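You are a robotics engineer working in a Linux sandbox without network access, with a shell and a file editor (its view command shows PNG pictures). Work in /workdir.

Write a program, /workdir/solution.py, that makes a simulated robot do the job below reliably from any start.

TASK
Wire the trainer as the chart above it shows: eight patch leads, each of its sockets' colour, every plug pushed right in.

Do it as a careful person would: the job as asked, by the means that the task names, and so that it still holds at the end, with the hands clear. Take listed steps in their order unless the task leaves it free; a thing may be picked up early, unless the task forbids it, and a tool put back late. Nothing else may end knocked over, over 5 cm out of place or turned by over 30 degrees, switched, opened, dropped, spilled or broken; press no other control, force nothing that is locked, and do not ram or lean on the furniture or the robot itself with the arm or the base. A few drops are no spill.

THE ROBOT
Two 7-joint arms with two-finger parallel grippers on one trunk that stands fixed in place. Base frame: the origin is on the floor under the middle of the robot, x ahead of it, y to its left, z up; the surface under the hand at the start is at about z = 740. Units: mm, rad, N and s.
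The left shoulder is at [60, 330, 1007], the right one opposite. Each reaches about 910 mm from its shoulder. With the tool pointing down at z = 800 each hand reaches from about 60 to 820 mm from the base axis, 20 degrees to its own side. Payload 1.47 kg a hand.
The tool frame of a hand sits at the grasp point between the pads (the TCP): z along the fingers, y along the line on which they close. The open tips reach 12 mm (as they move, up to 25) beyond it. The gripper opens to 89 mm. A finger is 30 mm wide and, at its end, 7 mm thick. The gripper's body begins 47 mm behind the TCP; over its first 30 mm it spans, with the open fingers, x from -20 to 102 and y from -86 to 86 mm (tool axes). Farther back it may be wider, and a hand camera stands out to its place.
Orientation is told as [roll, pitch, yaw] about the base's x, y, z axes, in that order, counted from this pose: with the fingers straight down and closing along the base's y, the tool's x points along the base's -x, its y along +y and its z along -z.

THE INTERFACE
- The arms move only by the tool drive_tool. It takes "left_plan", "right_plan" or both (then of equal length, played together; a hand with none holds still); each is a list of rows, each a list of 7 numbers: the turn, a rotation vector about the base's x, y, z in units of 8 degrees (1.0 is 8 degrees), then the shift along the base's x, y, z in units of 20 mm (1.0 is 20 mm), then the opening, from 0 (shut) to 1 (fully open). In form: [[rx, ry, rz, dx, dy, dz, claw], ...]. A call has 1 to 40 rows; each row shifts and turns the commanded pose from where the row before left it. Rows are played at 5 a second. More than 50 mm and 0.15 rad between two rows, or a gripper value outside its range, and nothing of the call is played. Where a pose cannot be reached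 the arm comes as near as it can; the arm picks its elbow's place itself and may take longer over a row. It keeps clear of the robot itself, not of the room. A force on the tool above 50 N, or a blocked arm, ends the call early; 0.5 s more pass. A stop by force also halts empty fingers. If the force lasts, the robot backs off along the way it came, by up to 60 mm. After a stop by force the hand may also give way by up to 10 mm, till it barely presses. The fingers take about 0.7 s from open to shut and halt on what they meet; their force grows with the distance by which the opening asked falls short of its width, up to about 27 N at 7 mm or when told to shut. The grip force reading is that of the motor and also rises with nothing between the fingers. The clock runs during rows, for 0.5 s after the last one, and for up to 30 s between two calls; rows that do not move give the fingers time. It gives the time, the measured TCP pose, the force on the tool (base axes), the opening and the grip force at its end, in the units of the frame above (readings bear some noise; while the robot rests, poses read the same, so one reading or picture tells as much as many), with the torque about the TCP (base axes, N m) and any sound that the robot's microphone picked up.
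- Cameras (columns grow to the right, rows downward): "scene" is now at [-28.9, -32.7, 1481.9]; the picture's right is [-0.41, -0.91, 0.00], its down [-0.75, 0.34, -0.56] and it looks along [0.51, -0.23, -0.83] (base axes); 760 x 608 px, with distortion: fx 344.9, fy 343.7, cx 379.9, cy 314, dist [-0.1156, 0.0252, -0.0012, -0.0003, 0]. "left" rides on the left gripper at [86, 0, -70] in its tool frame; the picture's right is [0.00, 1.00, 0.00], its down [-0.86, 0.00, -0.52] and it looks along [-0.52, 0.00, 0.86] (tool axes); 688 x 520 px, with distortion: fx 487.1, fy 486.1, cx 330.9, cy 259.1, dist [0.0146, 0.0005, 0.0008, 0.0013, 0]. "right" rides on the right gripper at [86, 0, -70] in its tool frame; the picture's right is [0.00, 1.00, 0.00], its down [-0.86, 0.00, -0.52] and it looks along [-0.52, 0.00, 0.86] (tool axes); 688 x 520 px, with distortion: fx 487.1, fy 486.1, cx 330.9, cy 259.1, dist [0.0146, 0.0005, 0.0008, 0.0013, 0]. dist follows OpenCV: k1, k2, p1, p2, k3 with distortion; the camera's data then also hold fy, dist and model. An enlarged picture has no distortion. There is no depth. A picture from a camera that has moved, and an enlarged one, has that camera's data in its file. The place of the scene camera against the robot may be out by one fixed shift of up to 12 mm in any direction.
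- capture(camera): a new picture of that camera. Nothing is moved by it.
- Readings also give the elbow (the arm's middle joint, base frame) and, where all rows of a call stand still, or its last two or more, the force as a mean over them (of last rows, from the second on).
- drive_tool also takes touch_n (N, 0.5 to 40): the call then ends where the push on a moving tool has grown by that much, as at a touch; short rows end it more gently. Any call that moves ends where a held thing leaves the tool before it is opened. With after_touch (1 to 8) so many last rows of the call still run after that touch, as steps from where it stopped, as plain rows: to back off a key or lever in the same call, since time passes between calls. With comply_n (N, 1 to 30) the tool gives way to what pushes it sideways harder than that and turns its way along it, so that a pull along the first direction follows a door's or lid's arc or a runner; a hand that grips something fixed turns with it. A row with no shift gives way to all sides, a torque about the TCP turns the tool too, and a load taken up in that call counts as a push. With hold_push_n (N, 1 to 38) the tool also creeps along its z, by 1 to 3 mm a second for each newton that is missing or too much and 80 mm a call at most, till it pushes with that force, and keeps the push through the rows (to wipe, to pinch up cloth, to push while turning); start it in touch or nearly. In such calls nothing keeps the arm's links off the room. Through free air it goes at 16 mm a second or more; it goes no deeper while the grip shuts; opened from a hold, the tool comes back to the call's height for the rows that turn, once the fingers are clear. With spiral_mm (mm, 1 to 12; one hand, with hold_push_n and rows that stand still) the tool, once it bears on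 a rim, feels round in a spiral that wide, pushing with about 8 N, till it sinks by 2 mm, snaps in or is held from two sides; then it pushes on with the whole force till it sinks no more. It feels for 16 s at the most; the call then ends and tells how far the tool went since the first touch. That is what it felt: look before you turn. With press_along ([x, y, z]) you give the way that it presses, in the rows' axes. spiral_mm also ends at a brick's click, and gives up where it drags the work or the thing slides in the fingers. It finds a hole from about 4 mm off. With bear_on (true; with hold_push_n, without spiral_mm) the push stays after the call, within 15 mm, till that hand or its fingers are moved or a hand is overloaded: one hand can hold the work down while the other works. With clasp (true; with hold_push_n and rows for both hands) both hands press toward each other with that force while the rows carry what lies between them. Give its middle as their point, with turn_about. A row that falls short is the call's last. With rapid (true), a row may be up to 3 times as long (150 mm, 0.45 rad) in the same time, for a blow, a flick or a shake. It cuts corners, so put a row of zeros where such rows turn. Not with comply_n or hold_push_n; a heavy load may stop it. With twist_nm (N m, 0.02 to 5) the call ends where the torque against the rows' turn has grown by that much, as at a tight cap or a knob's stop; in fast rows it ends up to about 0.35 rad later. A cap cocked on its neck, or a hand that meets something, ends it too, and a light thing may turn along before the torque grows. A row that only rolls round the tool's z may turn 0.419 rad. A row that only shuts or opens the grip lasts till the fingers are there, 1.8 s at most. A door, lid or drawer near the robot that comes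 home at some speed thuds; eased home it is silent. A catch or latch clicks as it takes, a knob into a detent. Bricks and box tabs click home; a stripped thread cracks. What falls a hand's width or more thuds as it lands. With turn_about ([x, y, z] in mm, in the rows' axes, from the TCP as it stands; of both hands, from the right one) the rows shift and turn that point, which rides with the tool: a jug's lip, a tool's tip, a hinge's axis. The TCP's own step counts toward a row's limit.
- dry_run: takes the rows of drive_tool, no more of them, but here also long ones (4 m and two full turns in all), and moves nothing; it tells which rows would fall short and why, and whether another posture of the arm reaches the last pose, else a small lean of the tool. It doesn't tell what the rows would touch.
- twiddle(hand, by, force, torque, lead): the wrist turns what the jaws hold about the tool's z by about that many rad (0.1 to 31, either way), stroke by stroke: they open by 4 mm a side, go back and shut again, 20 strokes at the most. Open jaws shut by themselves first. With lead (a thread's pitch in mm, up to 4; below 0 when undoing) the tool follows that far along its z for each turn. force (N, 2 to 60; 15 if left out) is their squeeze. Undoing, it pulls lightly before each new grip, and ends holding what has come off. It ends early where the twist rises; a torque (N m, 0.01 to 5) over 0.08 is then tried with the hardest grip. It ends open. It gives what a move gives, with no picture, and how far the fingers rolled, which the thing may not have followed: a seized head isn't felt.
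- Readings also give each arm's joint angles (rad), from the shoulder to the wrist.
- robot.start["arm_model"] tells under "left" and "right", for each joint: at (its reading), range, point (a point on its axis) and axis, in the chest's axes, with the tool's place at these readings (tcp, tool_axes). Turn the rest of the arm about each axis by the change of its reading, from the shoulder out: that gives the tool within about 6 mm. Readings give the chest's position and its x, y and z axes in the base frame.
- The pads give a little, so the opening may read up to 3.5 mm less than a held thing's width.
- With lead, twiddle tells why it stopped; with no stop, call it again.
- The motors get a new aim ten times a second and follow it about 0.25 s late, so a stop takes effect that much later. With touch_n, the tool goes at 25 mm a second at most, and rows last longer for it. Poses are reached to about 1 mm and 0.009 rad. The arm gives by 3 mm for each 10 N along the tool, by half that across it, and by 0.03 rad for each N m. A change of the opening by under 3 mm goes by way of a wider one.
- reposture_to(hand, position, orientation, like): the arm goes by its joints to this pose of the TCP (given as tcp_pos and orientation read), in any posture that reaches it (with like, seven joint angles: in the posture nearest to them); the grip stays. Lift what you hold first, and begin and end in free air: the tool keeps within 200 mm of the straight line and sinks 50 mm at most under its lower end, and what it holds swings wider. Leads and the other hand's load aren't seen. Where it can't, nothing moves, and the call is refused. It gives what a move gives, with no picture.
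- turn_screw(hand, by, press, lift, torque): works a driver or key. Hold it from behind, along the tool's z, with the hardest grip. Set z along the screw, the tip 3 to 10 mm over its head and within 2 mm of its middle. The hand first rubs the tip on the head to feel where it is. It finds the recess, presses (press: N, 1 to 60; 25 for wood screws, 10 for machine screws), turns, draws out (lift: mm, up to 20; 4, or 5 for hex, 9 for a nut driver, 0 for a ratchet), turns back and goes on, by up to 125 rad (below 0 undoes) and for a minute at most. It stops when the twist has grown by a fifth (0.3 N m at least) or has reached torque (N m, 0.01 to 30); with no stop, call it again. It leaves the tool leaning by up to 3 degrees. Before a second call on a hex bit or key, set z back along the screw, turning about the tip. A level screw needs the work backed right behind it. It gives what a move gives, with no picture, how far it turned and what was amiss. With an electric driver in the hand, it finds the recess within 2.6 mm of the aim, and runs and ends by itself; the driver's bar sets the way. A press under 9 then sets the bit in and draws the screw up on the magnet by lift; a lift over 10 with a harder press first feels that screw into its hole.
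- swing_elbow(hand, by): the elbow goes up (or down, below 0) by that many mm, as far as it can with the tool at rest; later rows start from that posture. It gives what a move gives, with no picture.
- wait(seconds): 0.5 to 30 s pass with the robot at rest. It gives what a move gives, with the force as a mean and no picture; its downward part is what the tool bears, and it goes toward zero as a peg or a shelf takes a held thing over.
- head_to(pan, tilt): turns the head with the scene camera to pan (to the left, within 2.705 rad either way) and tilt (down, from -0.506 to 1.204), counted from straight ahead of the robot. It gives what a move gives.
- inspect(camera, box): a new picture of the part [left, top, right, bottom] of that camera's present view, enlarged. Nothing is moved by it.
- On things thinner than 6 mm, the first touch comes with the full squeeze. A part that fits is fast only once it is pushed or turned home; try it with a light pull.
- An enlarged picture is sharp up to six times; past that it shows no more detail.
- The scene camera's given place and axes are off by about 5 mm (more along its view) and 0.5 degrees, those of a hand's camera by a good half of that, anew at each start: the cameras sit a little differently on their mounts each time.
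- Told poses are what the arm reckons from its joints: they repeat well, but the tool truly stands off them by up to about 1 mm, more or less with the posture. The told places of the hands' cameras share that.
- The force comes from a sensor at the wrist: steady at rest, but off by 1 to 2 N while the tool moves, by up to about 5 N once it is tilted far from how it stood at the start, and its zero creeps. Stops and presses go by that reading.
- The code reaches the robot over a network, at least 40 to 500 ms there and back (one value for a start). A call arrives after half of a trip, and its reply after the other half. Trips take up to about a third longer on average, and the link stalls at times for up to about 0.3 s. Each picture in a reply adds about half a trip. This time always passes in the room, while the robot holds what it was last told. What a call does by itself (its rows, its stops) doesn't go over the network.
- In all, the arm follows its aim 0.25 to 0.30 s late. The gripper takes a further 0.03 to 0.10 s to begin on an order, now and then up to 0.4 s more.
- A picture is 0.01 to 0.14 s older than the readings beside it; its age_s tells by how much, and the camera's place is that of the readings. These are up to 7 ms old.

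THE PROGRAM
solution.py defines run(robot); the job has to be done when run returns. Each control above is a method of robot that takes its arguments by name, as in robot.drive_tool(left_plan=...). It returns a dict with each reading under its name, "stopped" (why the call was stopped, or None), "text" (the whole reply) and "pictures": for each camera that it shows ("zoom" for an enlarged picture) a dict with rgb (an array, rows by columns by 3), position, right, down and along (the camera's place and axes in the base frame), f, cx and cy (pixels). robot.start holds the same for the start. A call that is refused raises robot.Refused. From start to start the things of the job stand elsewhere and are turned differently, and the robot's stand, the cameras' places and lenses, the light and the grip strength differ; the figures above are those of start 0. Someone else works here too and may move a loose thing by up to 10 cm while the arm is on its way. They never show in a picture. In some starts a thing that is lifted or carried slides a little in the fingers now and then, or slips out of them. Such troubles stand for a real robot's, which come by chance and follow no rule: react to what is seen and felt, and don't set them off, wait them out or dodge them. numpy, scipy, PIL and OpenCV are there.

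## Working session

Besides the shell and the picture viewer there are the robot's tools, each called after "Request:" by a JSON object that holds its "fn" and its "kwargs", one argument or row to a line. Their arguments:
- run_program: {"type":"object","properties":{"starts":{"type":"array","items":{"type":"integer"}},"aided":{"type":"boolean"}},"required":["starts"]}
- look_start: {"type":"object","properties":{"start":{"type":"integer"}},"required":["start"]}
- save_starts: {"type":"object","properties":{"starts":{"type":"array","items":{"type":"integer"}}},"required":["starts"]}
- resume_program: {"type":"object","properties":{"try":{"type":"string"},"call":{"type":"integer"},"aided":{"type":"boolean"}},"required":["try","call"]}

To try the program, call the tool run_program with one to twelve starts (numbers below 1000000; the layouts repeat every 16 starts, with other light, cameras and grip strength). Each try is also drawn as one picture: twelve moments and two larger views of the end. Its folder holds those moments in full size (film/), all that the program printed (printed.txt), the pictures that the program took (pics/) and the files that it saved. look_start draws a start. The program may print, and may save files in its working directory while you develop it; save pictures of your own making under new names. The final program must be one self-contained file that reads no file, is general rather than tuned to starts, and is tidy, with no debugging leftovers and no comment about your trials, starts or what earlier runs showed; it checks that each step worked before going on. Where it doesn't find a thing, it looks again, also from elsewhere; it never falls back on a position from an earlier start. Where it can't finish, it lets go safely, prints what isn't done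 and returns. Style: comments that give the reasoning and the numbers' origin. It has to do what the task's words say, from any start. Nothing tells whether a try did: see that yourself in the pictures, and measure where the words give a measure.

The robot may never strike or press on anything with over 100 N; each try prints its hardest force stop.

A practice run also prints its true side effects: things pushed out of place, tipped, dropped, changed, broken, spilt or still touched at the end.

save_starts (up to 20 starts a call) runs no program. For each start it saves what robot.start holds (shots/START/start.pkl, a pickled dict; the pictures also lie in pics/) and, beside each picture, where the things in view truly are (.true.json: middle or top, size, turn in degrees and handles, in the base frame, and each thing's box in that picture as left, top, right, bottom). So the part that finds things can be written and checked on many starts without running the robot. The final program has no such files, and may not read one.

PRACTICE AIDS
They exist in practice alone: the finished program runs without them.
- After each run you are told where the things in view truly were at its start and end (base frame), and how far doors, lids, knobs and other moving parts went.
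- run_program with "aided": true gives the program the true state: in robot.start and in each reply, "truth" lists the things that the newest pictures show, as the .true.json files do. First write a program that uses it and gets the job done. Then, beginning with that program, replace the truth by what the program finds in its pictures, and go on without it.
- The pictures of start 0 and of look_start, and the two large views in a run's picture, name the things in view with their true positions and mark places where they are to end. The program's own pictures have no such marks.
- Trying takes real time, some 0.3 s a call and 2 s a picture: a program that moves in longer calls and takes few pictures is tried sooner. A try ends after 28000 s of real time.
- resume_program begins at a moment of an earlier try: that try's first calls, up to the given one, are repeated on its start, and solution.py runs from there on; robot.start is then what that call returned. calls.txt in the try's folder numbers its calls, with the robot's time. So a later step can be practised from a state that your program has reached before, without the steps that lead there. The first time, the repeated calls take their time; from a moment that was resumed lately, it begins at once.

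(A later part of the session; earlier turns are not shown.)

Request:
{"fn": "run_program", "kwargs": {
  "starts": [0,1,2,3,4,5,6,8,11,12,14,15],
  "aided": true
}}

```text
start 0: the program ran to its end; ended at 950 s after 466 calls; force stops 1, the hardest at 50 N; side effects: none; picture: runs/017_start0/film.png
truly, at the start (base frame, mm): red patch lead middle [367.0, 0.0, 744.0]; red plug middle [345.0, -101.0, 746.0], turned 6.0 degrees; red plug middle [383.0, -97.0, 746.0], turned 6.0 degrees; blue patch lead middle [701.0, 42.0, 743.0]; blue plug middle [629.0, -29.0, 746.0], turned -35.0 degrees; blue plug middle [660.0, -50.0, 746.0], turned -35.0 degrees; yellow patch lead middle [354.0, 91.0, 743.0]; yellow plug middle [341.0, -10.0, 746.0], turned 3.0 degrees; yellow plug middle [378.0, -8.0, 746.0], turned 3.0 degrees; yellow patch lead middle [384.0, -494.0, 743.0]; yellow plug middle [358.0, -397.0, 746.0], turned 4.0 degrees; yellow plug middle [396.0, -394.0, 746.0], turned 4.0 degrees; yellow patch lead middle [515.0, 109.0, 743.0]; yellow plug middle [469.0, 19.0, 746.0], turned -17.0 degrees; yellow plug middle [505.0, 8.0, 746.0], turned -17.0 degrees; green patch lead middle [330.0, -461.0, 748.0]
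truly, at the end (base frame, mm): red patch lead middle [367.0, 0.0, 744.0]; red plug middle [345.0, -101.0, 746.0], turned 6.0 degrees; red plug middle [383.0, -97.0, 746.0], turned 6.0 degrees; blue patch lead middle [701.0, 42.0, 743.0]; blue plug middle [629.0, -29.0, 746.0], turned -35.0 degrees; blue plug middle [660.0, -50.0, 746.0], turned -35.0 degrees; yellow patch lead middle [354.0, 91.0, 743.0]; yellow plug middle [341.0, -10.0, 746.0], turned 3.0 degrees; yellow plug middle [378.0, -8.0, 746.0], turned 3.0 degrees; yellow patch lead middle [366.0, -334.0, 771.0]; yellow plug middle [468.0, -303.0, 808.0], turned 115.0 degrees; yellow patch lead middle [515.0, 109.0, 743.0]; yellow plug middle [469.0, 19.0, 746.0], turned -17.0 degrees; yellow plug middle [505.0, 8.0, 746.0], turned -17.0 degrees; green patch lead middle [362.0, -232.0, 777.0]; green plug middle [325.0, -106.0, 746.0], turned -21.0 degrees
Not done: no plug in upper socket 1, upper socket 2, upper socket 3, upper socket 4, upper socket 5, upper socket 8, lower socket 1, lower socket 2, lower socket 3, lower socket 4 (counted from the left). Last trouble: the green plug didn't snap into socket 6.

start 1: the program ran to its end; ended at 830 s after 449 calls; force stops 0; side effects: none; picture: runs/017_start1/film.png
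truly, at the start (base frame, mm): red patch lead middle [349.0, 257.0, 746.0]; red plug middle [290.0, 174.0, 746.0], turned -6.0 degrees; red plug middle [328.0, 171.0, 746.0], turned -6.0 degrees; blue patch lead middle [659.0, 348.0, 743.0]; blue plug middle [583.0, 281.0, 746.0], turned -38.0 degrees; blue plug middle [613.0, 258.0, 746.0], turned -38.0 degrees; yellow patch lead middle [292.0, 348.0, 743.0]; yellow plug middle [290.0, 246.0, 746.0], turned 9.0 degrees; yellow plug middle [327.0, 252.0, 746.0], turned 9.0 degrees; yellow patch lead middle [481.0, -362.0, 743.0]; yellow plug middle [459.0, -263.0, 746.0], turned 1.0 degrees; yellow plug middle [497.0, -262.0, 746.0], turned 1.0 degrees; yellow patch lead middle [459.0, 325.0, 743.0]; yellow plug middle [458.0, 223.0, 746.0], turned 10.0 degrees; yellow plug middle [495.0, 230.0, 746.0], turned 10.0 degrees; green patch lead middle [395.0, -300.0, 743.0]
truly, at the end (base frame, mm): red patch lead middle [349.0, 257.0, 746.0]; red plug middle [290.0, 174.0, 746.0], turned -6.0 degrees; red plug middle [328.0, 171.0, 746.0], turned -6.0 degrees; blue patch lead middle [659.0, 348.0, 743.0]; blue plug middle [583.0, 281.0, 746.0], turned -38.0 degrees; blue plug middle [613.0, 258.0, 746.0], turned -38.0 degrees; yellow patch lead middle [292.0, 348.0, 743.0]; yellow plug middle [290.0, 246.0, 746.0], turned 9.0 degrees; yellow plug middle [327.0, 252.0, 746.0], turned 9.0 degrees; yellow patch lead middle [435.0, 16.0, 867.0]; yellow plug middle [468.0, -53.0, 807.0], turned 115.0 degrees; yellow plug middle [528.0, 31.0, 868.0], turned 116.0 degrees; yellow patch lead middle [373.0, 52.0, 781.0]; yellow plug middle [468.0, 31.0, 808.0], turned 99.0 degrees; yellow plug middle [373.0, 184.0,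 746.0], turned 171.0 degrees; green patch lead middle [357.0, -35.0, 780.0]
Not done: no plug in upper socket 1, upper socket 2, upper socket 3, upper socket 5, upper socket 8, lower socket 1, lower socket 2, lower socket 3 (counted from the left). Last trouble: the green plug didn't snap into socket 7.

start 2: the program ran to its end; ended at 742 s after 378 calls; force stops 1, the hardest at 50 N; side effects: none; picture: runs/017_start2/film.png
truly, at the start (base frame, mm): red patch lead middle [355.0, 766.0, 743.0]; red plug middle [329.0, 668.0, 746.0], turned -4.0 degrees; red plug middle [367.0, 665.0, 746.0], turned -4.0 degrees; blue patch lead middle [528.0, 797.0, 743.0]; blue plug middle [531.0, 695.0, 746.0], turned 13.0 degrees; blue plug middle [569.0, 704.0, 746.0], turned 13.0 degrees; yellow patch lead middle [292.0, 680.0, 743.0]; yellow plug middle [279.0, 579.0, 746.0], turned -19.0 degrees; yellow patch lead middle [401.0, 182.0, 747.0]; yellow plug middle [339.0, 263.0, 746.0], turned 11.0 degrees; yellow plug middle [376.0, 270.0, 746.0], turned 11.0 degrees; yellow patch lead middle [464.0, 752.0, 743.0]; yellow plug middle [444.0, 653.0, 746.0], turned -1.0 degrees; yellow plug middle [482.0, 653.0, 746.0], turned -1.0 degrees; green patch lead middle [424.0, 71.0, 743.0]; green plug middle [393.0, 167.0, 746.0], turned 7.0 degrees
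truly, at the end (base frame, mm): red patch lead middle [355.0, 766.0, 743.0]; red plug middle [329.0, 668.0, 746.0], turned -4.0 degrees; red plug middle [367.0, 665.0, 746.0], turned -4.0 degrees; blue patch lead middle [528.0, 797.0, 743.0]; blue plug middle [531.0, 695.0, 746.0], turned 13.0 degrees; blue plug middle [569.0, 704.0, 746.0], turned 13.0 degrees; yellow patch lead middle [292.0, 686.0, 743.0]; yellow plug middle [279.0, 579.0, 746.0], turned -19.0 degrees; yellow patch lead middle [340.0, 311.0, 826.0]; yellow plug middle [418.0, 347.0, 808.0], turned 115.0 degrees; yellow plug middle [330.0, 245.0, 747.0], turned -171.0 degrees; yellow patch lead middle [464.0, 752.0, 743.0]; yellow plug middle [444.0, 653.0, 746.0], turned -1.0 degrees; yellow plug middle [482.0, 653.0, 746.0], turned -1.0 degrees; green patch lead middle [376.0, 349.0, 884.0]; green plug middle [418.0, 305.0, 807.0], turned -116.0 degrees
Not done: no plug in upper socket 1, upper socket 2, upper socket 3, upper socket 4, upper socket 5, lower socket 1, lower socket 2, lower socket 3, lower socket 4 (counted from the left). Last trouble: the green plug didn't snap into socket 6.

start 3: the program ran to its end; ended at 739 s after 459 calls; force stops 0; side effects: none; picture: runs/017_start3/film.png
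truly, at the start (base frame, mm): red patch lead middle [504.0, 397.0, 743.0]; red plug middle [471.0, 301.0, 746.0], turned -9.0 degrees; red plug middle [508.0, 296.0, 746.0], turned -9.0 degrees; blue patch lead middle [732.0, 543.0, 743.0]; blue plug middle [699.0, 447.0, 746.0], turned -8.0 degrees; blue plug middle [736.0, 442.0, 746.0], turned -8.0 degrees; yellow patch lead middle [537.0, 495.0, 744.0]; yellow plug middle [500.0, 401.0, 746.0], turned -14.0 degrees; yellow plug middle [534.0, 395.0, 746.0], turned -10.0 degrees; yellow patch lead middle [511.0, -97.0, 743.0]; yellow plug middle [521.0, 4.0, 746.0], turned -16.0 degrees; yellow plug middle [557.0, -7.0, 746.0], turned -16.0 degrees; yellow patch lead middle [584.0, 472.0, 743.0]; yellow plug middle [602.0, 373.0, 746.0], turned 19.0 degrees; yellow plug middle [637.0, 386.0, 746.0], turned 22.0 degrees; green patch lead middle [617.0, -169.0, 743.0]
truly, at the end (base frame, mm): red patch lead middle [504.0, 397.0, 743.0]; red plug middle [471.0, 301.0, 746.0], turned -9.0 degrees; red plug middle [508.0, 296.0, 746.0], turned -9.0 degrees; blue patch lead middle [732.0, 543.0, 743.0]; blue plug middle [699.0, 447.0, 746.0], turned -8.0 degrees; blue plug middle [736.0, 442.0, 746.0], turned -8.0 degrees; yellow patch lead middle [537.0, 495.0, 744.0]; yellow plug middle [500.0, 401.0, 746.0], turned -14.0 degrees; yellow plug middle [534.0, 395.0, 746.0], turned -10.0 degrees; yellow patch lead middle [521.0, 126.0, 790.0]; yellow plug middle [618.0, 97.0, 807.0], turned 115.0 degrees; yellow plug middle [486.0, 19.0, 746.0], turned 9.0 degrees; yellow patch lead middle [584.0, 472.0, 743.0]; yellow plug middle [602.0, 373.0, 746.0], turned 19.0 degrees; yellow plug middle [637.0, 386.0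, 746.0], turned 22.0 degrees; green patch lead middle [587.0, 88.0, 779.0]
Not done: no plug in upper socket 1, upper socket 2, upper socket 3, upper socket 4, upper socket 5, upper socket 6, upper socket 7, upper socket 8, lower socket 1, lower socket 2, lower socket 3, lower socket 4, lower socket 8 (counted from the left). Last trouble: a lead had to be moved first.

start 4: the program ran to its end; ended at 724 s after 452 calls; force stops 0; side effects: none; picture: runs/017_start4/film.png
truly, at the start (base frame, mm): red patch lead middle [469.0, 352.0, 745.0]; red plug middle [443.0, 263.0, 746.0], turned -18.0 degrees; red plug middle [468.0, 250.0, 746.0], turned -21.0 degrees; blue patch lead middle [628.0, 492.0, 743.0]; blue plug middle [583.0, 401.0, 746.0], turned -16.0 degrees; blue plug middle [619.0, 391.0, 746.0], turned -16.0 degrees; yellow patch lead middle [343.0, 355.0, 743.0]; yellow plug middle [344.0, 254.0, 746.0], turned 11.0 degrees; yellow plug middle [381.0, 261.0, 746.0], turned 11.0 degrees; yellow patch lead middle [533.0, -272.0, 743.0]; yellow plug middle [504.0, -175.0, 746.0], turned 6.0 degrees; yellow plug middle [542.0, -171.0, 746.0], turned 6.0 degrees; yellow patch lead middle [414.0, 440.0, 743.0]; yellow plug middle [418.0, 339.0, 746.0], turned 13.0 degrees; yellow plug middle [455.0, 348.0, 746.0], turned 13.0 degrees; green patch lead middle [442.0, -129.0, 748.0]
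truly, at the end (base frame, mm): red patch lead middle [469.0, 352.0, 745.0]; red plug middle [443.0, 263.0, 746.0], turned -18.0 degrees; red plug middle [468.0, 250.0, 746.0], turned -21.0 degrees; blue patch lead middle [628.0, 492.0, 743.0]; blue plug middle [583.0, 401.0, 746.0], turned -16.0 degrees; blue plug middle [619.0, 391.0, 746.0], turned -16.0 degrees; yellow patch lead middle [343.0, 355.0, 743.0]; yellow plug middle [344.0, 254.0, 746.0], turned 11.0 degrees; yellow plug middle [381.0, 261.0, 746.0], turned 11.0 degrees; yellow patch lead middle [416.0, 31.0, 787.0]; yellow plug middle [518.0, 47.0, 808.0], turned 115.0 degrees; yellow plug middle [402.0, -100.0, 746.0], turned 3.0 degrees; yellow patch lead middle [414.0, 440.0, 743.0]; yellow plug middle [418.0, 339.0, 746.0], turned 13.0 degrees; yellow plug middle [455.0, 348.0, 746.0], turned 13.0 degrees; green patch lead middle [419.0, 64.0, 797.0]
Not done: no plug in upper socket 1, upper socket 2, upper socket 3, upper socket 4, upper socket 5, upper socket 7, upper socket 8, lower socket 1, lower socket 2, lower socket 3, lower socket 4 (counted from the left). Last trouble: the free green plug couldn't be taken as it lay.

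start 5: the program ran to its end; ended at 812 s after 444 calls; force stops 0; side effects: none; picture: runs/017_start5/film.png
truly, at the start (base frame, mm): red patch lead middle [282.0, 276.0, 743.0]; red plug middle [332.0, 188.0, 746.0], turned 40.0 degrees; red plug middle [361.0, 212.0, 746.0], turned 40.0 degrees; blue patch lead middle [661.0, 397.0, 743.0]; blue plug middle [634.0, 299.0, 746.0], turned -5.0 degrees; blue plug middle [672.0, 296.0, 746.0], turned -5.0 degrees; yellow patch lead middle [291.0, 438.0, 743.0]; yellow plug middle [282.0, 337.0, 746.0], turned 6.0 degrees; yellow plug middle [320.0, 340.0, 746.0], turned 6.0 degrees; yellow patch lead middle [471.0, -316.0, 743.0]; yellow plug middle [457.0, -216.0, 746.0], turned -3.0 degrees; yellow plug middle [495.0, -218.0, 746.0], turned -3.0 degrees; yellow patch lead middle [459.0, 392.0, 743.0]; yellow plug middle [417.0, 300.0, 746.0], turned -14.0 degrees; yellow plug middle [453.0, 291.0, 746.0], turned -14.0 degrees; green patch lead middle [402.0, -225.0, 743.0]
truly, at the end (base frame, mm): red patch lead middle [282.0, 276.0, 743.0]; red plug middle [332.0, 188.0, 746.0], turned 40.0 degrees; red plug middle [361.0, 212.0, 746.0], turned 40.0 degrees; blue patch lead middle [661.0, 397.0, 743.0]; blue plug middle [634.0, 299.0, 746.0], turned -5.0 degrees; blue plug middle [672.0, 296.0, 746.0], turned -5.0 degrees; yellow patch lead middle [291.0, 438.0, 743.0]; yellow plug middle [282.0, 337.0, 746.0], turned 6.0 degrees; yellow plug middle [320.0, 340.0, 746.0], turned 6.0 degrees; yellow patch lead middle [385.0, -51.0, 774.0]; yellow plug middle [468.0, -3.0, 808.0], turned 116.0 degrees; yellow plug middle [397.0, -192.0, 746.0], turned 9.0 degrees; yellow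 patch lead middle [459.0, 392.0, 743.0]; yellow plug middle [417.0, 300.0, 746.0], turned -14.0 degrees; yellow plug middle [453.0, 291.0, 746.0], turned -14.0 degrees; green patch lead middle [423.0, -24.0, 878.0]
Not done: no plug in upper socket 1, upper socket 2, upper socket 3, upper socket 4, upper socket 5, upper socket 8, lower socket 1, lower socket 2, lower socket 3, lower socket 4 (counted from the left). Last trouble: the green plug didn't snap into socket 7.

start 6: the program ran to its end; ended at 712 s after 389 calls; force stops 0; side effects: none; picture: runs/017_start6/film.png
truly, at the start (base frame, mm): red patch lead middle [412.0, 214.0, 743.0]; red plug middle [348.0, 136.0, 746.0], turned -28.0 degrees; red plug middle [382.0, 118.0, 746.0], turned -28.0 degrees; blue patch lead middle [567.0, 324.0, 743.0]; blue plug middle [541.0, 226.0, 746.0], turned -4.0 degrees; blue plug middle [579.0, 223.0, 746.0], turned -4.0 degrees; yellow patch lead middle [309.0, 367.0, 743.0]; yellow plug middle [319.0, 266.0, 746.0], turned 17.0 degrees; yellow plug middle [356.0, 277.0, 746.0], turned 16.0 degrees; yellow patch lead middle [401.0, -272.0, 745.0]; yellow plug middle [351.0, -187.0, 746.0], turned 24.0 degrees; yellow plug middle [386.0, -172.0, 746.0], turned 23.0 degrees; yellow patch lead middle [390.0, 304.0, 743.0]; yellow plug middle [362.0, 205.0, 746.0], turned 1.0 degrees; yellow plug middle [401.0, 206.0, 746.0], turned 1.0 degrees; green patch lead middle [412.0, -374.0, 744.0]
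truly, at the end (base frame, mm): red patch lead middle [412.0, 214.0, 743.0]; red plug middle [348.0, 136.0, 746.0], turned -28.0 degrees; red plug middle [382.0, 118.0, 746.0], turned -28.0 degrees; blue patch lead middle [567.0, 324.0, 743.0]; blue plug middle [541.0, 226.0, 746.0], turned -4.0 degrees; blue plug middle [579.0, 223.0, 746.0], turned -4.0 degrees; yellow patch lead middle [309.0, 367.0, 743.0]; yellow plug middle [319.0, 266.0, 746.0], turned 17.0 degrees; yellow plug middle [356.0, 277.0, 746.0], turned 16.0 degrees; yellow patch lead middle [382.0, -161.0, 774.0]; yellow plug middle [296.0, -285.0, 746.0], turned 159.0 degrees; yellow plug middle [468.0, -103.0, 807.0], turned 114.0 degrees; yellow patch lead middle [390.0, 304.0, 743.0]; yellow plug middle [362.0, 205.0, 746.0], turned 1.0 degrees; yellow plug middle [401.0, 206.0, 746.0], turned 1.0 degrees; green patch lead middle [431.0, -127.0, 885.0]
Not done: no plug in upper socket 1, upper socket 2, upper socket 3, upper socket 4, upper socket 5, lower socket 1, lower socket 2, lower socket 3, lower socket 4 (counted from the left). Last trouble: the green plug didn't snap into socket 7.

start 8: the program ran to its end; ended at 850 s after 478 calls; force stops 0; side effects: none; picture: runs/017_start8/film.png
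truly, at the start (base frame, mm): red patch lead middle [402.0, 340.0, 743.0]; red plug middle [402.0, 238.0, 746.0], turned 10.0 degrees; red plug middle [439.0, 245.0, 746.0], turned 10.0 degrees; blue patch lead middle [602.0, 492.0, 743.0]; blue plug middle [639.0, 397.0, 746.0], turned 32.0 degrees; blue plug middle [671.0, 418.0, 746.0], turned 32.0 degrees; yellow patch lead middle [495.0, 366.0, 743.0]; yellow plug middle [490.0, 265.0, 746.0], turned 8.0 degrees; yellow plug middle [528.0, 270.0, 746.0], turned 8.0 degrees; yellow patch lead middle [570.0, -254.0, 743.0]; yellow plug middle [557.0, -154.0, 746.0], turned -4.0 degrees; yellow plug middle [595.0, -156.0, 746.0], turned -4.0 degrees; yellow patch lead middle [533.0, 454.0, 743.0]; yellow plug middle [536.0, 353.0, 746.0], turned 13.0 degrees; yellow plug middle [573.0, 361.0, 746.0], turned 13.0 degrees; green patch lead middle [492.0, -252.0, 743.0]
truly, at the end (base frame, mm): red patch lead middle [402.0, 339.0, 743.0]; red plug middle [402.0, 238.0, 746.0], turned 10.0 degrees; red plug middle [439.0, 245.0, 746.0], turned 13.0 degrees; blue patch lead middle [602.0, 492.0, 743.0]; blue plug middle [639.0, 397.0, 746.0], turned 32.0 degrees; blue plug middle [671.0, 418.0, 746.0], turned 32.0 degrees; yellow patch lead middle [495.0, 366.0, 743.0]; yellow plug middle [490.0, 265.0, 746.0], turned 8.0 degrees; yellow plug middle [528.0, 270.0, 746.0], turned 8.0 degrees; yellow patch lead middle [480.0, 63.0, 785.0]; yellow plug middle [568.0, 47.0, 808.0], turned 115.0 degrees; yellow plug middle [482.0, -53.0, 746.0], turned 9.0 degrees; yellow patch lead middle [533.0, 454.0, 743.0]; yellow plug middle [536.0, 353.0, 746.0], turned 13.0 degrees; yellow plug middle [573.0, 361.0, 746.0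], turned 13.0 degrees; green patch lead middle [535.0, 41.0, 885.0]
Not done: no plug in upper socket 1, upper socket 2, upper socket 3, upper socket 4, upper socket 5, upper socket 8, lower socket 1, lower socket 2, lower socket 3, lower socket 4 (counted from the left). Last trouble: the green plug didn't snap into socket 7.

start 11: the program ran to its end; ended at 787 s after 420 calls; force stops 0; side effects: none; picture: runs/017_start11/film.png
truly, at the start (base frame, mm): red patch lead middle [522.0, 357.0, 747.0]; red plug middle [507.0, 259.0, 746.0], turned 0.0 degrees; red plug middle [545.0, 259.0, 746.0], turned -1.0 degrees; blue patch lead middle [747.0, 490.0, 743.0]; blue plug middle [752.0, 389.0, 746.0], turned 14.0 degrees; blue plug middle [789.0, 398.0, 746.0], turned 14.0 degrees; yellow patch lead middle [415.0, 408.0, 743.0]; yellow plug middle [444.0, 311.0, 746.0], turned 27.0 degrees; yellow plug middle [478.0, 328.0, 746.0], turned 27.0 degrees; yellow patch lead middle [465.0, -142.0, 748.0]; yellow plug middle [490.0, -44.0, 746.0], turned -30.0 degrees; yellow plug middle [523.0, -62.0, 746.0], turned -30.0 degrees; yellow patch lead middle [534.0, 426.0, 743.0]; yellow plug middle [556.0, 327.0, 746.0], turned 23.0 degrees; yellow plug middle [591.0, 342.0, 746.0], turned 23.0 degrees; green patch lead middle [557.0, -207.0, 743.0]
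truly, at the end (base frame, mm): red patch lead middle [522.0, 357.0, 747.0]; red plug middle [507.0, 259.0, 746.0], turned 0.0 degrees; red plug middle [545.0, 259.0, 746.0], turned -1.0 degrees; blue patch lead middle [747.0, 490.0, 743.0]; blue plug middle [752.0, 389.0, 746.0], turned 14.0 degrees; blue plug middle [789.0, 398.0, 746.0], turned 14.0 degrees; yellow patch lead middle [415.0, 408.0, 743.0]; yellow plug middle [444.0, 311.0, 746.0], turned 27.0 degrees; yellow plug middle [478.0, 328.0, 746.0], turned 27.0 degrees; yellow patch lead middle [529.0, 15.0, 771.0]; yellow plug middle [501.0, -117.0, 746.0], turned -176.0 degrees; yellow plug middle [618.0, 47.0, 808.0], turned 114.0 degrees; yellow patch lead middle [534.0, 426.0, 743.0]; yellow plug middle [556.0, 327.0, 746.0], turned 23.0 degrees; yellow plug middle [591.0, 342.0, 746.0], turned 23.0 degrees; green patch lead middle [576.0, 22.0, 880.0]
Not done: no plug in upper socket 1, upper socket 2, upper socket 3, upper socket 4, upper socket 5, lower socket 1, lower socket 2, lower socket 3, lower socket 4 (counted from the left). Last trouble: the green plug didn't snap into socket 7.

start 12: the program ran to its end; ended at 708 s after 428 calls; force stops 0; side effects: none; picture: runs/017_start12/film.png
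truly, at the start (base frame, mm): red patch lead middle [554.0, 348.0, 743.0]; red plug middle [535.0, 249.0, 746.0], turned -1.0 degrees; red plug middle [573.0, 249.0, 746.0], turned -1.0 degrees; blue patch lead middle [769.0, 314.0, 743.0]; blue plug middle [805.0, 220.0, 746.0], turned 32.0 degrees; blue plug middle [837.0, 240.0, 746.0], turned 32.0 degrees; yellow patch lead middle [464.0, 285.0, 743.0]; yellow plug middle [434.0, 188.0, 746.0], turned -6.0 degrees; yellow plug middle [472.0, 184.0, 746.0], turned -6.0 degrees; yellow patch lead middle [572.0, -266.0, 745.0]; yellow plug middle [542.0, -169.0, 746.0], turned 3.0 degrees; yellow plug middle [580.0, -167.0, 746.0], turned 3.0 degrees; yellow patch lead middle [625.0, 332.0, 743.0]; yellow plug middle [625.0, 230.0, 746.0], turned 11.0 degrees; yellow plug middle [662.0, 238.0, 746.0], turned 11.0 degrees; green patch lead middle [576.0, -379.0, 743.0]
truly, at the end (base frame, mm): red patch lead middle [554.0, 348.0, 743.0]; red plug middle [535.0, 249.0, 746.0], turned -1.0 degrees; red plug middle [573.0, 249.0, 746.0], turned -1.0 degrees; blue patch lead middle [769.0, 314.0, 743.0]; blue plug middle [805.0, 220.0, 746.0], turned 32.0 degrees; blue plug middle [837.0, 240.0, 746.0], turned 32.0 degrees; yellow patch lead middle [464.0, 285.0, 743.0]; yellow plug middle [434.0, 188.0, 746.0], turned -6.0 degrees; yellow plug middle [472.0, 184.0, 746.0], turned -6.0 degrees; yellow patch lead middle [567.0, -54.0, 776.0]; yellow plug middle [618.0, -53.0, 808.0], turned 114.0 degrees; yellow plug middle [499.0, -171.0, 746.0], turned -19.0 degrees; yellow patch lead middle [625.0, 332.0, 743.0]; yellow plug middle [625.0, 230.0, 746.0], turned 11.0 degrees; yellow plug middle [662.0, 238.0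, 746.0], turned 11.0 degrees; green patch lead middle [614.0, -155.0, 820.0]
Not done: no plug in upper socket 1, upper socket 2, upper socket 3, upper socket 4, upper socket 5, upper socket 7, upper socket 8, lower socket 1, lower socket 2, lower socket 3, lower socket 4 (counted from the left). Last trouble: the free green plug couldn't be taken as it lay.

start 14: the program ran to its end; ended at 882 s after 464 calls; force stops 0; side effects: none; picture: runs/017_start14/film.png
truly, at the start (base frame, mm): red patch lead middle [274.0, 150.0, 743.0]; red plug middle [326.0, 66.0, 746.0], turned 39.0 degrees; red plug middle [355.0, 89.0, 746.0], turned 39.0 degrees; blue patch lead middle [544.0, 298.0, 743.0]; blue plug middle [530.0, 197.0, 746.0], turned 2.0 degrees; blue plug middle [567.0, 199.0, 746.0], turned 2.0 degrees; yellow patch lead middle [289.0, 306.0, 743.0]; yellow plug middle [271.0, 206.0, 746.0], turned 1.0 degrees; yellow plug middle [309.0, 206.0, 746.0], turned 1.0 degrees; yellow patch lead middle [354.0, -367.0, 743.0]; yellow plug middle [333.0, -268.0, 746.0], turned 1.0 degrees; yellow plug middle [371.0, -267.0, 746.0], turned 1.0 degrees; yellow patch lead middle [397.0, 269.0, 743.0]; yellow plug middle [402.0, 168.0, 746.0], turned 14.0 degrees; yellow plug middle [439.0, 177.0, 746.0], turned 14.0 degrees; green patch lead middle [356.0, -443.0, 744.0]
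truly, at the end (base frame, mm): red patch lead middle [274.0, 150.0, 743.0]; red plug middle [326.0, 66.0, 746.0], turned 39.0 degrees; red plug middle [355.0, 89.0, 746.0], turned 39.0 degrees; blue patch lead middle [544.0, 298.0, 743.0]; blue plug middle [530.0, 197.0, 746.0], turned 2.0 degrees; blue plug middle [567.0, 199.0, 746.0], turned 2.0 degrees; yellow patch lead middle [289.0, 306.0, 743.0]; yellow plug middle [271.0, 206.0, 746.0], turned 1.0 degrees; yellow plug middle [309.0, 206.0, 746.0], turned 1.0 degrees; yellow patch lead middle [325.0, -195.0, 776.0]; yellow plug middle [418.0, -153.0, 807.0], turned 115.0 degrees; yellow plug middle [318.0, -337.0, 746.0], turned 6.0 degrees; yellow patch lead middle [397.0, 269.0, 743.0]; yellow plug middle [402.0, 168.0, 746.0], turned 14.0 degrees; yellow plug middle [439.0, 177.0, 746.0], turned 14.0 degrees; green patch lead middle [447.0, -200.0, 894.0]
Not done: no plug in upper socket 1, upper socket 2, upper socket 3, upper socket 4, upper socket 5, upper socket 7, upper socket 8, lower socket 1, lower socket 2, lower socket 3, lower socket 4 (counted from the left). Last trouble: the free green plug couldn't be taken as it lay.

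start 15: the program ran to its end; ended at 866 s after 457 calls; force stops 0; side effects: none; picture: runs/017_start15/film.png
truly, at the start (base frame, mm): red patch lead middle [556.0, 409.0, 743.0]; red plug middle [494.0, 328.0, 746.0], turned -27.0 degrees; red plug middle [528.0, 311.0, 746.0], turned -27.0 degrees; blue patch lead middle [845.0, 514.0, 743.0]; blue plug middle [780.0, 436.0, 746.0], turned -29.0 degrees; blue plug middle [813.0, 417.0, 746.0], turned -30.0 degrees; yellow patch lead middle [501.0, 512.0, 743.0]; yellow plug middle [443.0, 429.0, 746.0], turned -24.0 degrees; yellow plug middle [477.0, 413.0, 746.0], turned -24.0 degrees; yellow patch lead middle [625.0, -190.0, 743.0]; yellow plug middle [606.0, -90.0, 746.0], turned 0.0 degrees; yellow plug middle [644.0, -90.0, 746.0], turned 0.0 degrees; yellow patch lead middle [714.0, 486.0, 743.0]; yellow plug middle [690.0, 388.0, 746.0], turned -3.0 degrees; yellow plug middle [728.0, 386.0, 746.0], turned -3.0 degrees; green patch lead middle [546.0, -224.0, 743.0]
truly, at the end (base frame, mm): red patch lead middle [556.0, 409.0, 743.0]; red plug middle [494.0, 328.0, 746.0], turned -27.0 degrees; red plug middle [528.0, 311.0, 746.0], turned -27.0 degrees; blue patch lead middle [845.0, 514.0, 743.0]; blue plug middle [780.0, 436.0, 746.0], turned -29.0 degrees; blue plug middle [813.0, 417.0, 746.0], turned -30.0 degrees; yellow patch lead middle [501.0, 512.0, 743.0]; yellow plug middle [443.0, 429.0, 746.0], turned -24.0 degrees; yellow plug middle [477.0, 413.0, 746.0], turned -24.0 degrees; yellow patch lead middle [528.0, 130.0, 793.0]; yellow plug middle [618.0, 97.0, 808.0], turned 115.0 degrees; yellow plug middle [497.0, 25.0, 746.0], turned -9.0 degrees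; yellow patch lead middle [714.0, 486.0, 743.0]; yellow plug middle [690.0, 388.0, 746.0], turned -3.0 degrees; yellow plug middle [728.0, 386.0, 746.0], turned -3.0 degrees; green patch lead middle [644.0, 64.0, 890.0]
Not done: no plug in upper socket 1, upper socket 2, upper socket 3, upper socket 4, upper socket 5, upper socket 7, upper socket 8, lower socket 1, lower socket 2, lower socket 3, lower socket 4 (counted from the left). Last trouble: the fingers didn't close on the green lead alone.
```

```bash
cd /workdir; ls runs | tail -20; cat dev/s3.sh; cat dev/sum.sh; cat dev/lg.sh; wc -l src/*; grep -c BUG runs/017_start*/log.txt
```

```text
016_start21
016_start23
016_start25
016_start26
016_start28
016_start29
016_start30
016_start31
017_start0
017_start1
017_start11
017_start12
017_start14
017_start15
017_start2
017_start3
017_start4
017_start5
017_start6
017_start8
#!/bin/bash
# very compact summary: s3.sh run start
grep -E "===|SETBACK|move plug|pull cord|heard.*(pop|thud)" /workdir/runs/$(printf %03d $1)_start$2/log.txt | sed -E -e 's/^\[([0-9]+) [0-9]+s [0-9]+r\]/\1/' -e 's/=== lead ([0-9]+) ([0-9]+) None/==B\2/' -e 's/=== lead ([0-9]+) ([0-9]+) ([0-9]+)/==T\1/' -e 's/([0-9])\.[0-9]*/\1/g' -e 's/drive_tool.*heard.*(pop|thud).*/\U\1/' -e 's/reposture_to.*heard.*(pop|thud).*/\U\1/' -e 's/  */ /g' -e 's/SETBACK/!!/' -e 's/ to \[.*//' -e 's/the (left|right) hand was stopped: stopped in row [0-9]+ \((left|right) hand\): /STOP /' -e 's/the force on the tool changed by as much as was asked.*/touch/' -e "s/the free [a-z]+ plug couldn't be taken as it lay/not taken/" | cut -c1-${3:-62} | awk '{ if ($2 ~ /^==/) printf " %s@%s", substr($2,3),$1; else printf " {%s}", $0 } END {print ""}'
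#!/bin/bash
# sum.sh run start [pattern]
grep -v -e "     reposture_to" -e "     drive_tool" /workdir/runs/$(printf %03d $1)_start$2/log.txt | grep -E "${3:-.}" | cut -c1-${4:-190}
#!/bin/bash
# lg.sh run start from to
awk -v a=$3 -v b=$4 '{n=substr($1,2)+0; if ($1 ~ /^\[[0-9]+$/ && n>=a && n<=b) print}' /workdir/runs/$(printf %03d $1)_start$2/log.txt | sed -e 's/\["[a-z]* joints allow[^"]*",\? \?\]\?//' -e 's/  */ /g' | cut -c1-${5:-210}
   115 src/10_geometry.py
   138 src/20_arm.py
   143 src/30_camera.py
   141 src/40_trainer.py
   252 src/45_plugs.py
   303 src/50_rig.py
   278 src/55_plans.py
   904 src/60_job.py
  2274 total
runs/017_start0/log.txt:0
runs/017_start1/log.txt:0
runs/017_start11/log.txt:0
runs/017_start12/log.txt:0
runs/017_start14/log.txt:0
runs/017_start15/log.txt:0
runs/017_start2/log.txt:0
runs/017_start3/log.txt:0
runs/017_start4/log.txt:0
runs/017_start5/log.txt:0
runs/017_start6/log.txt:0
runs/017_start8/log.txt:0
```

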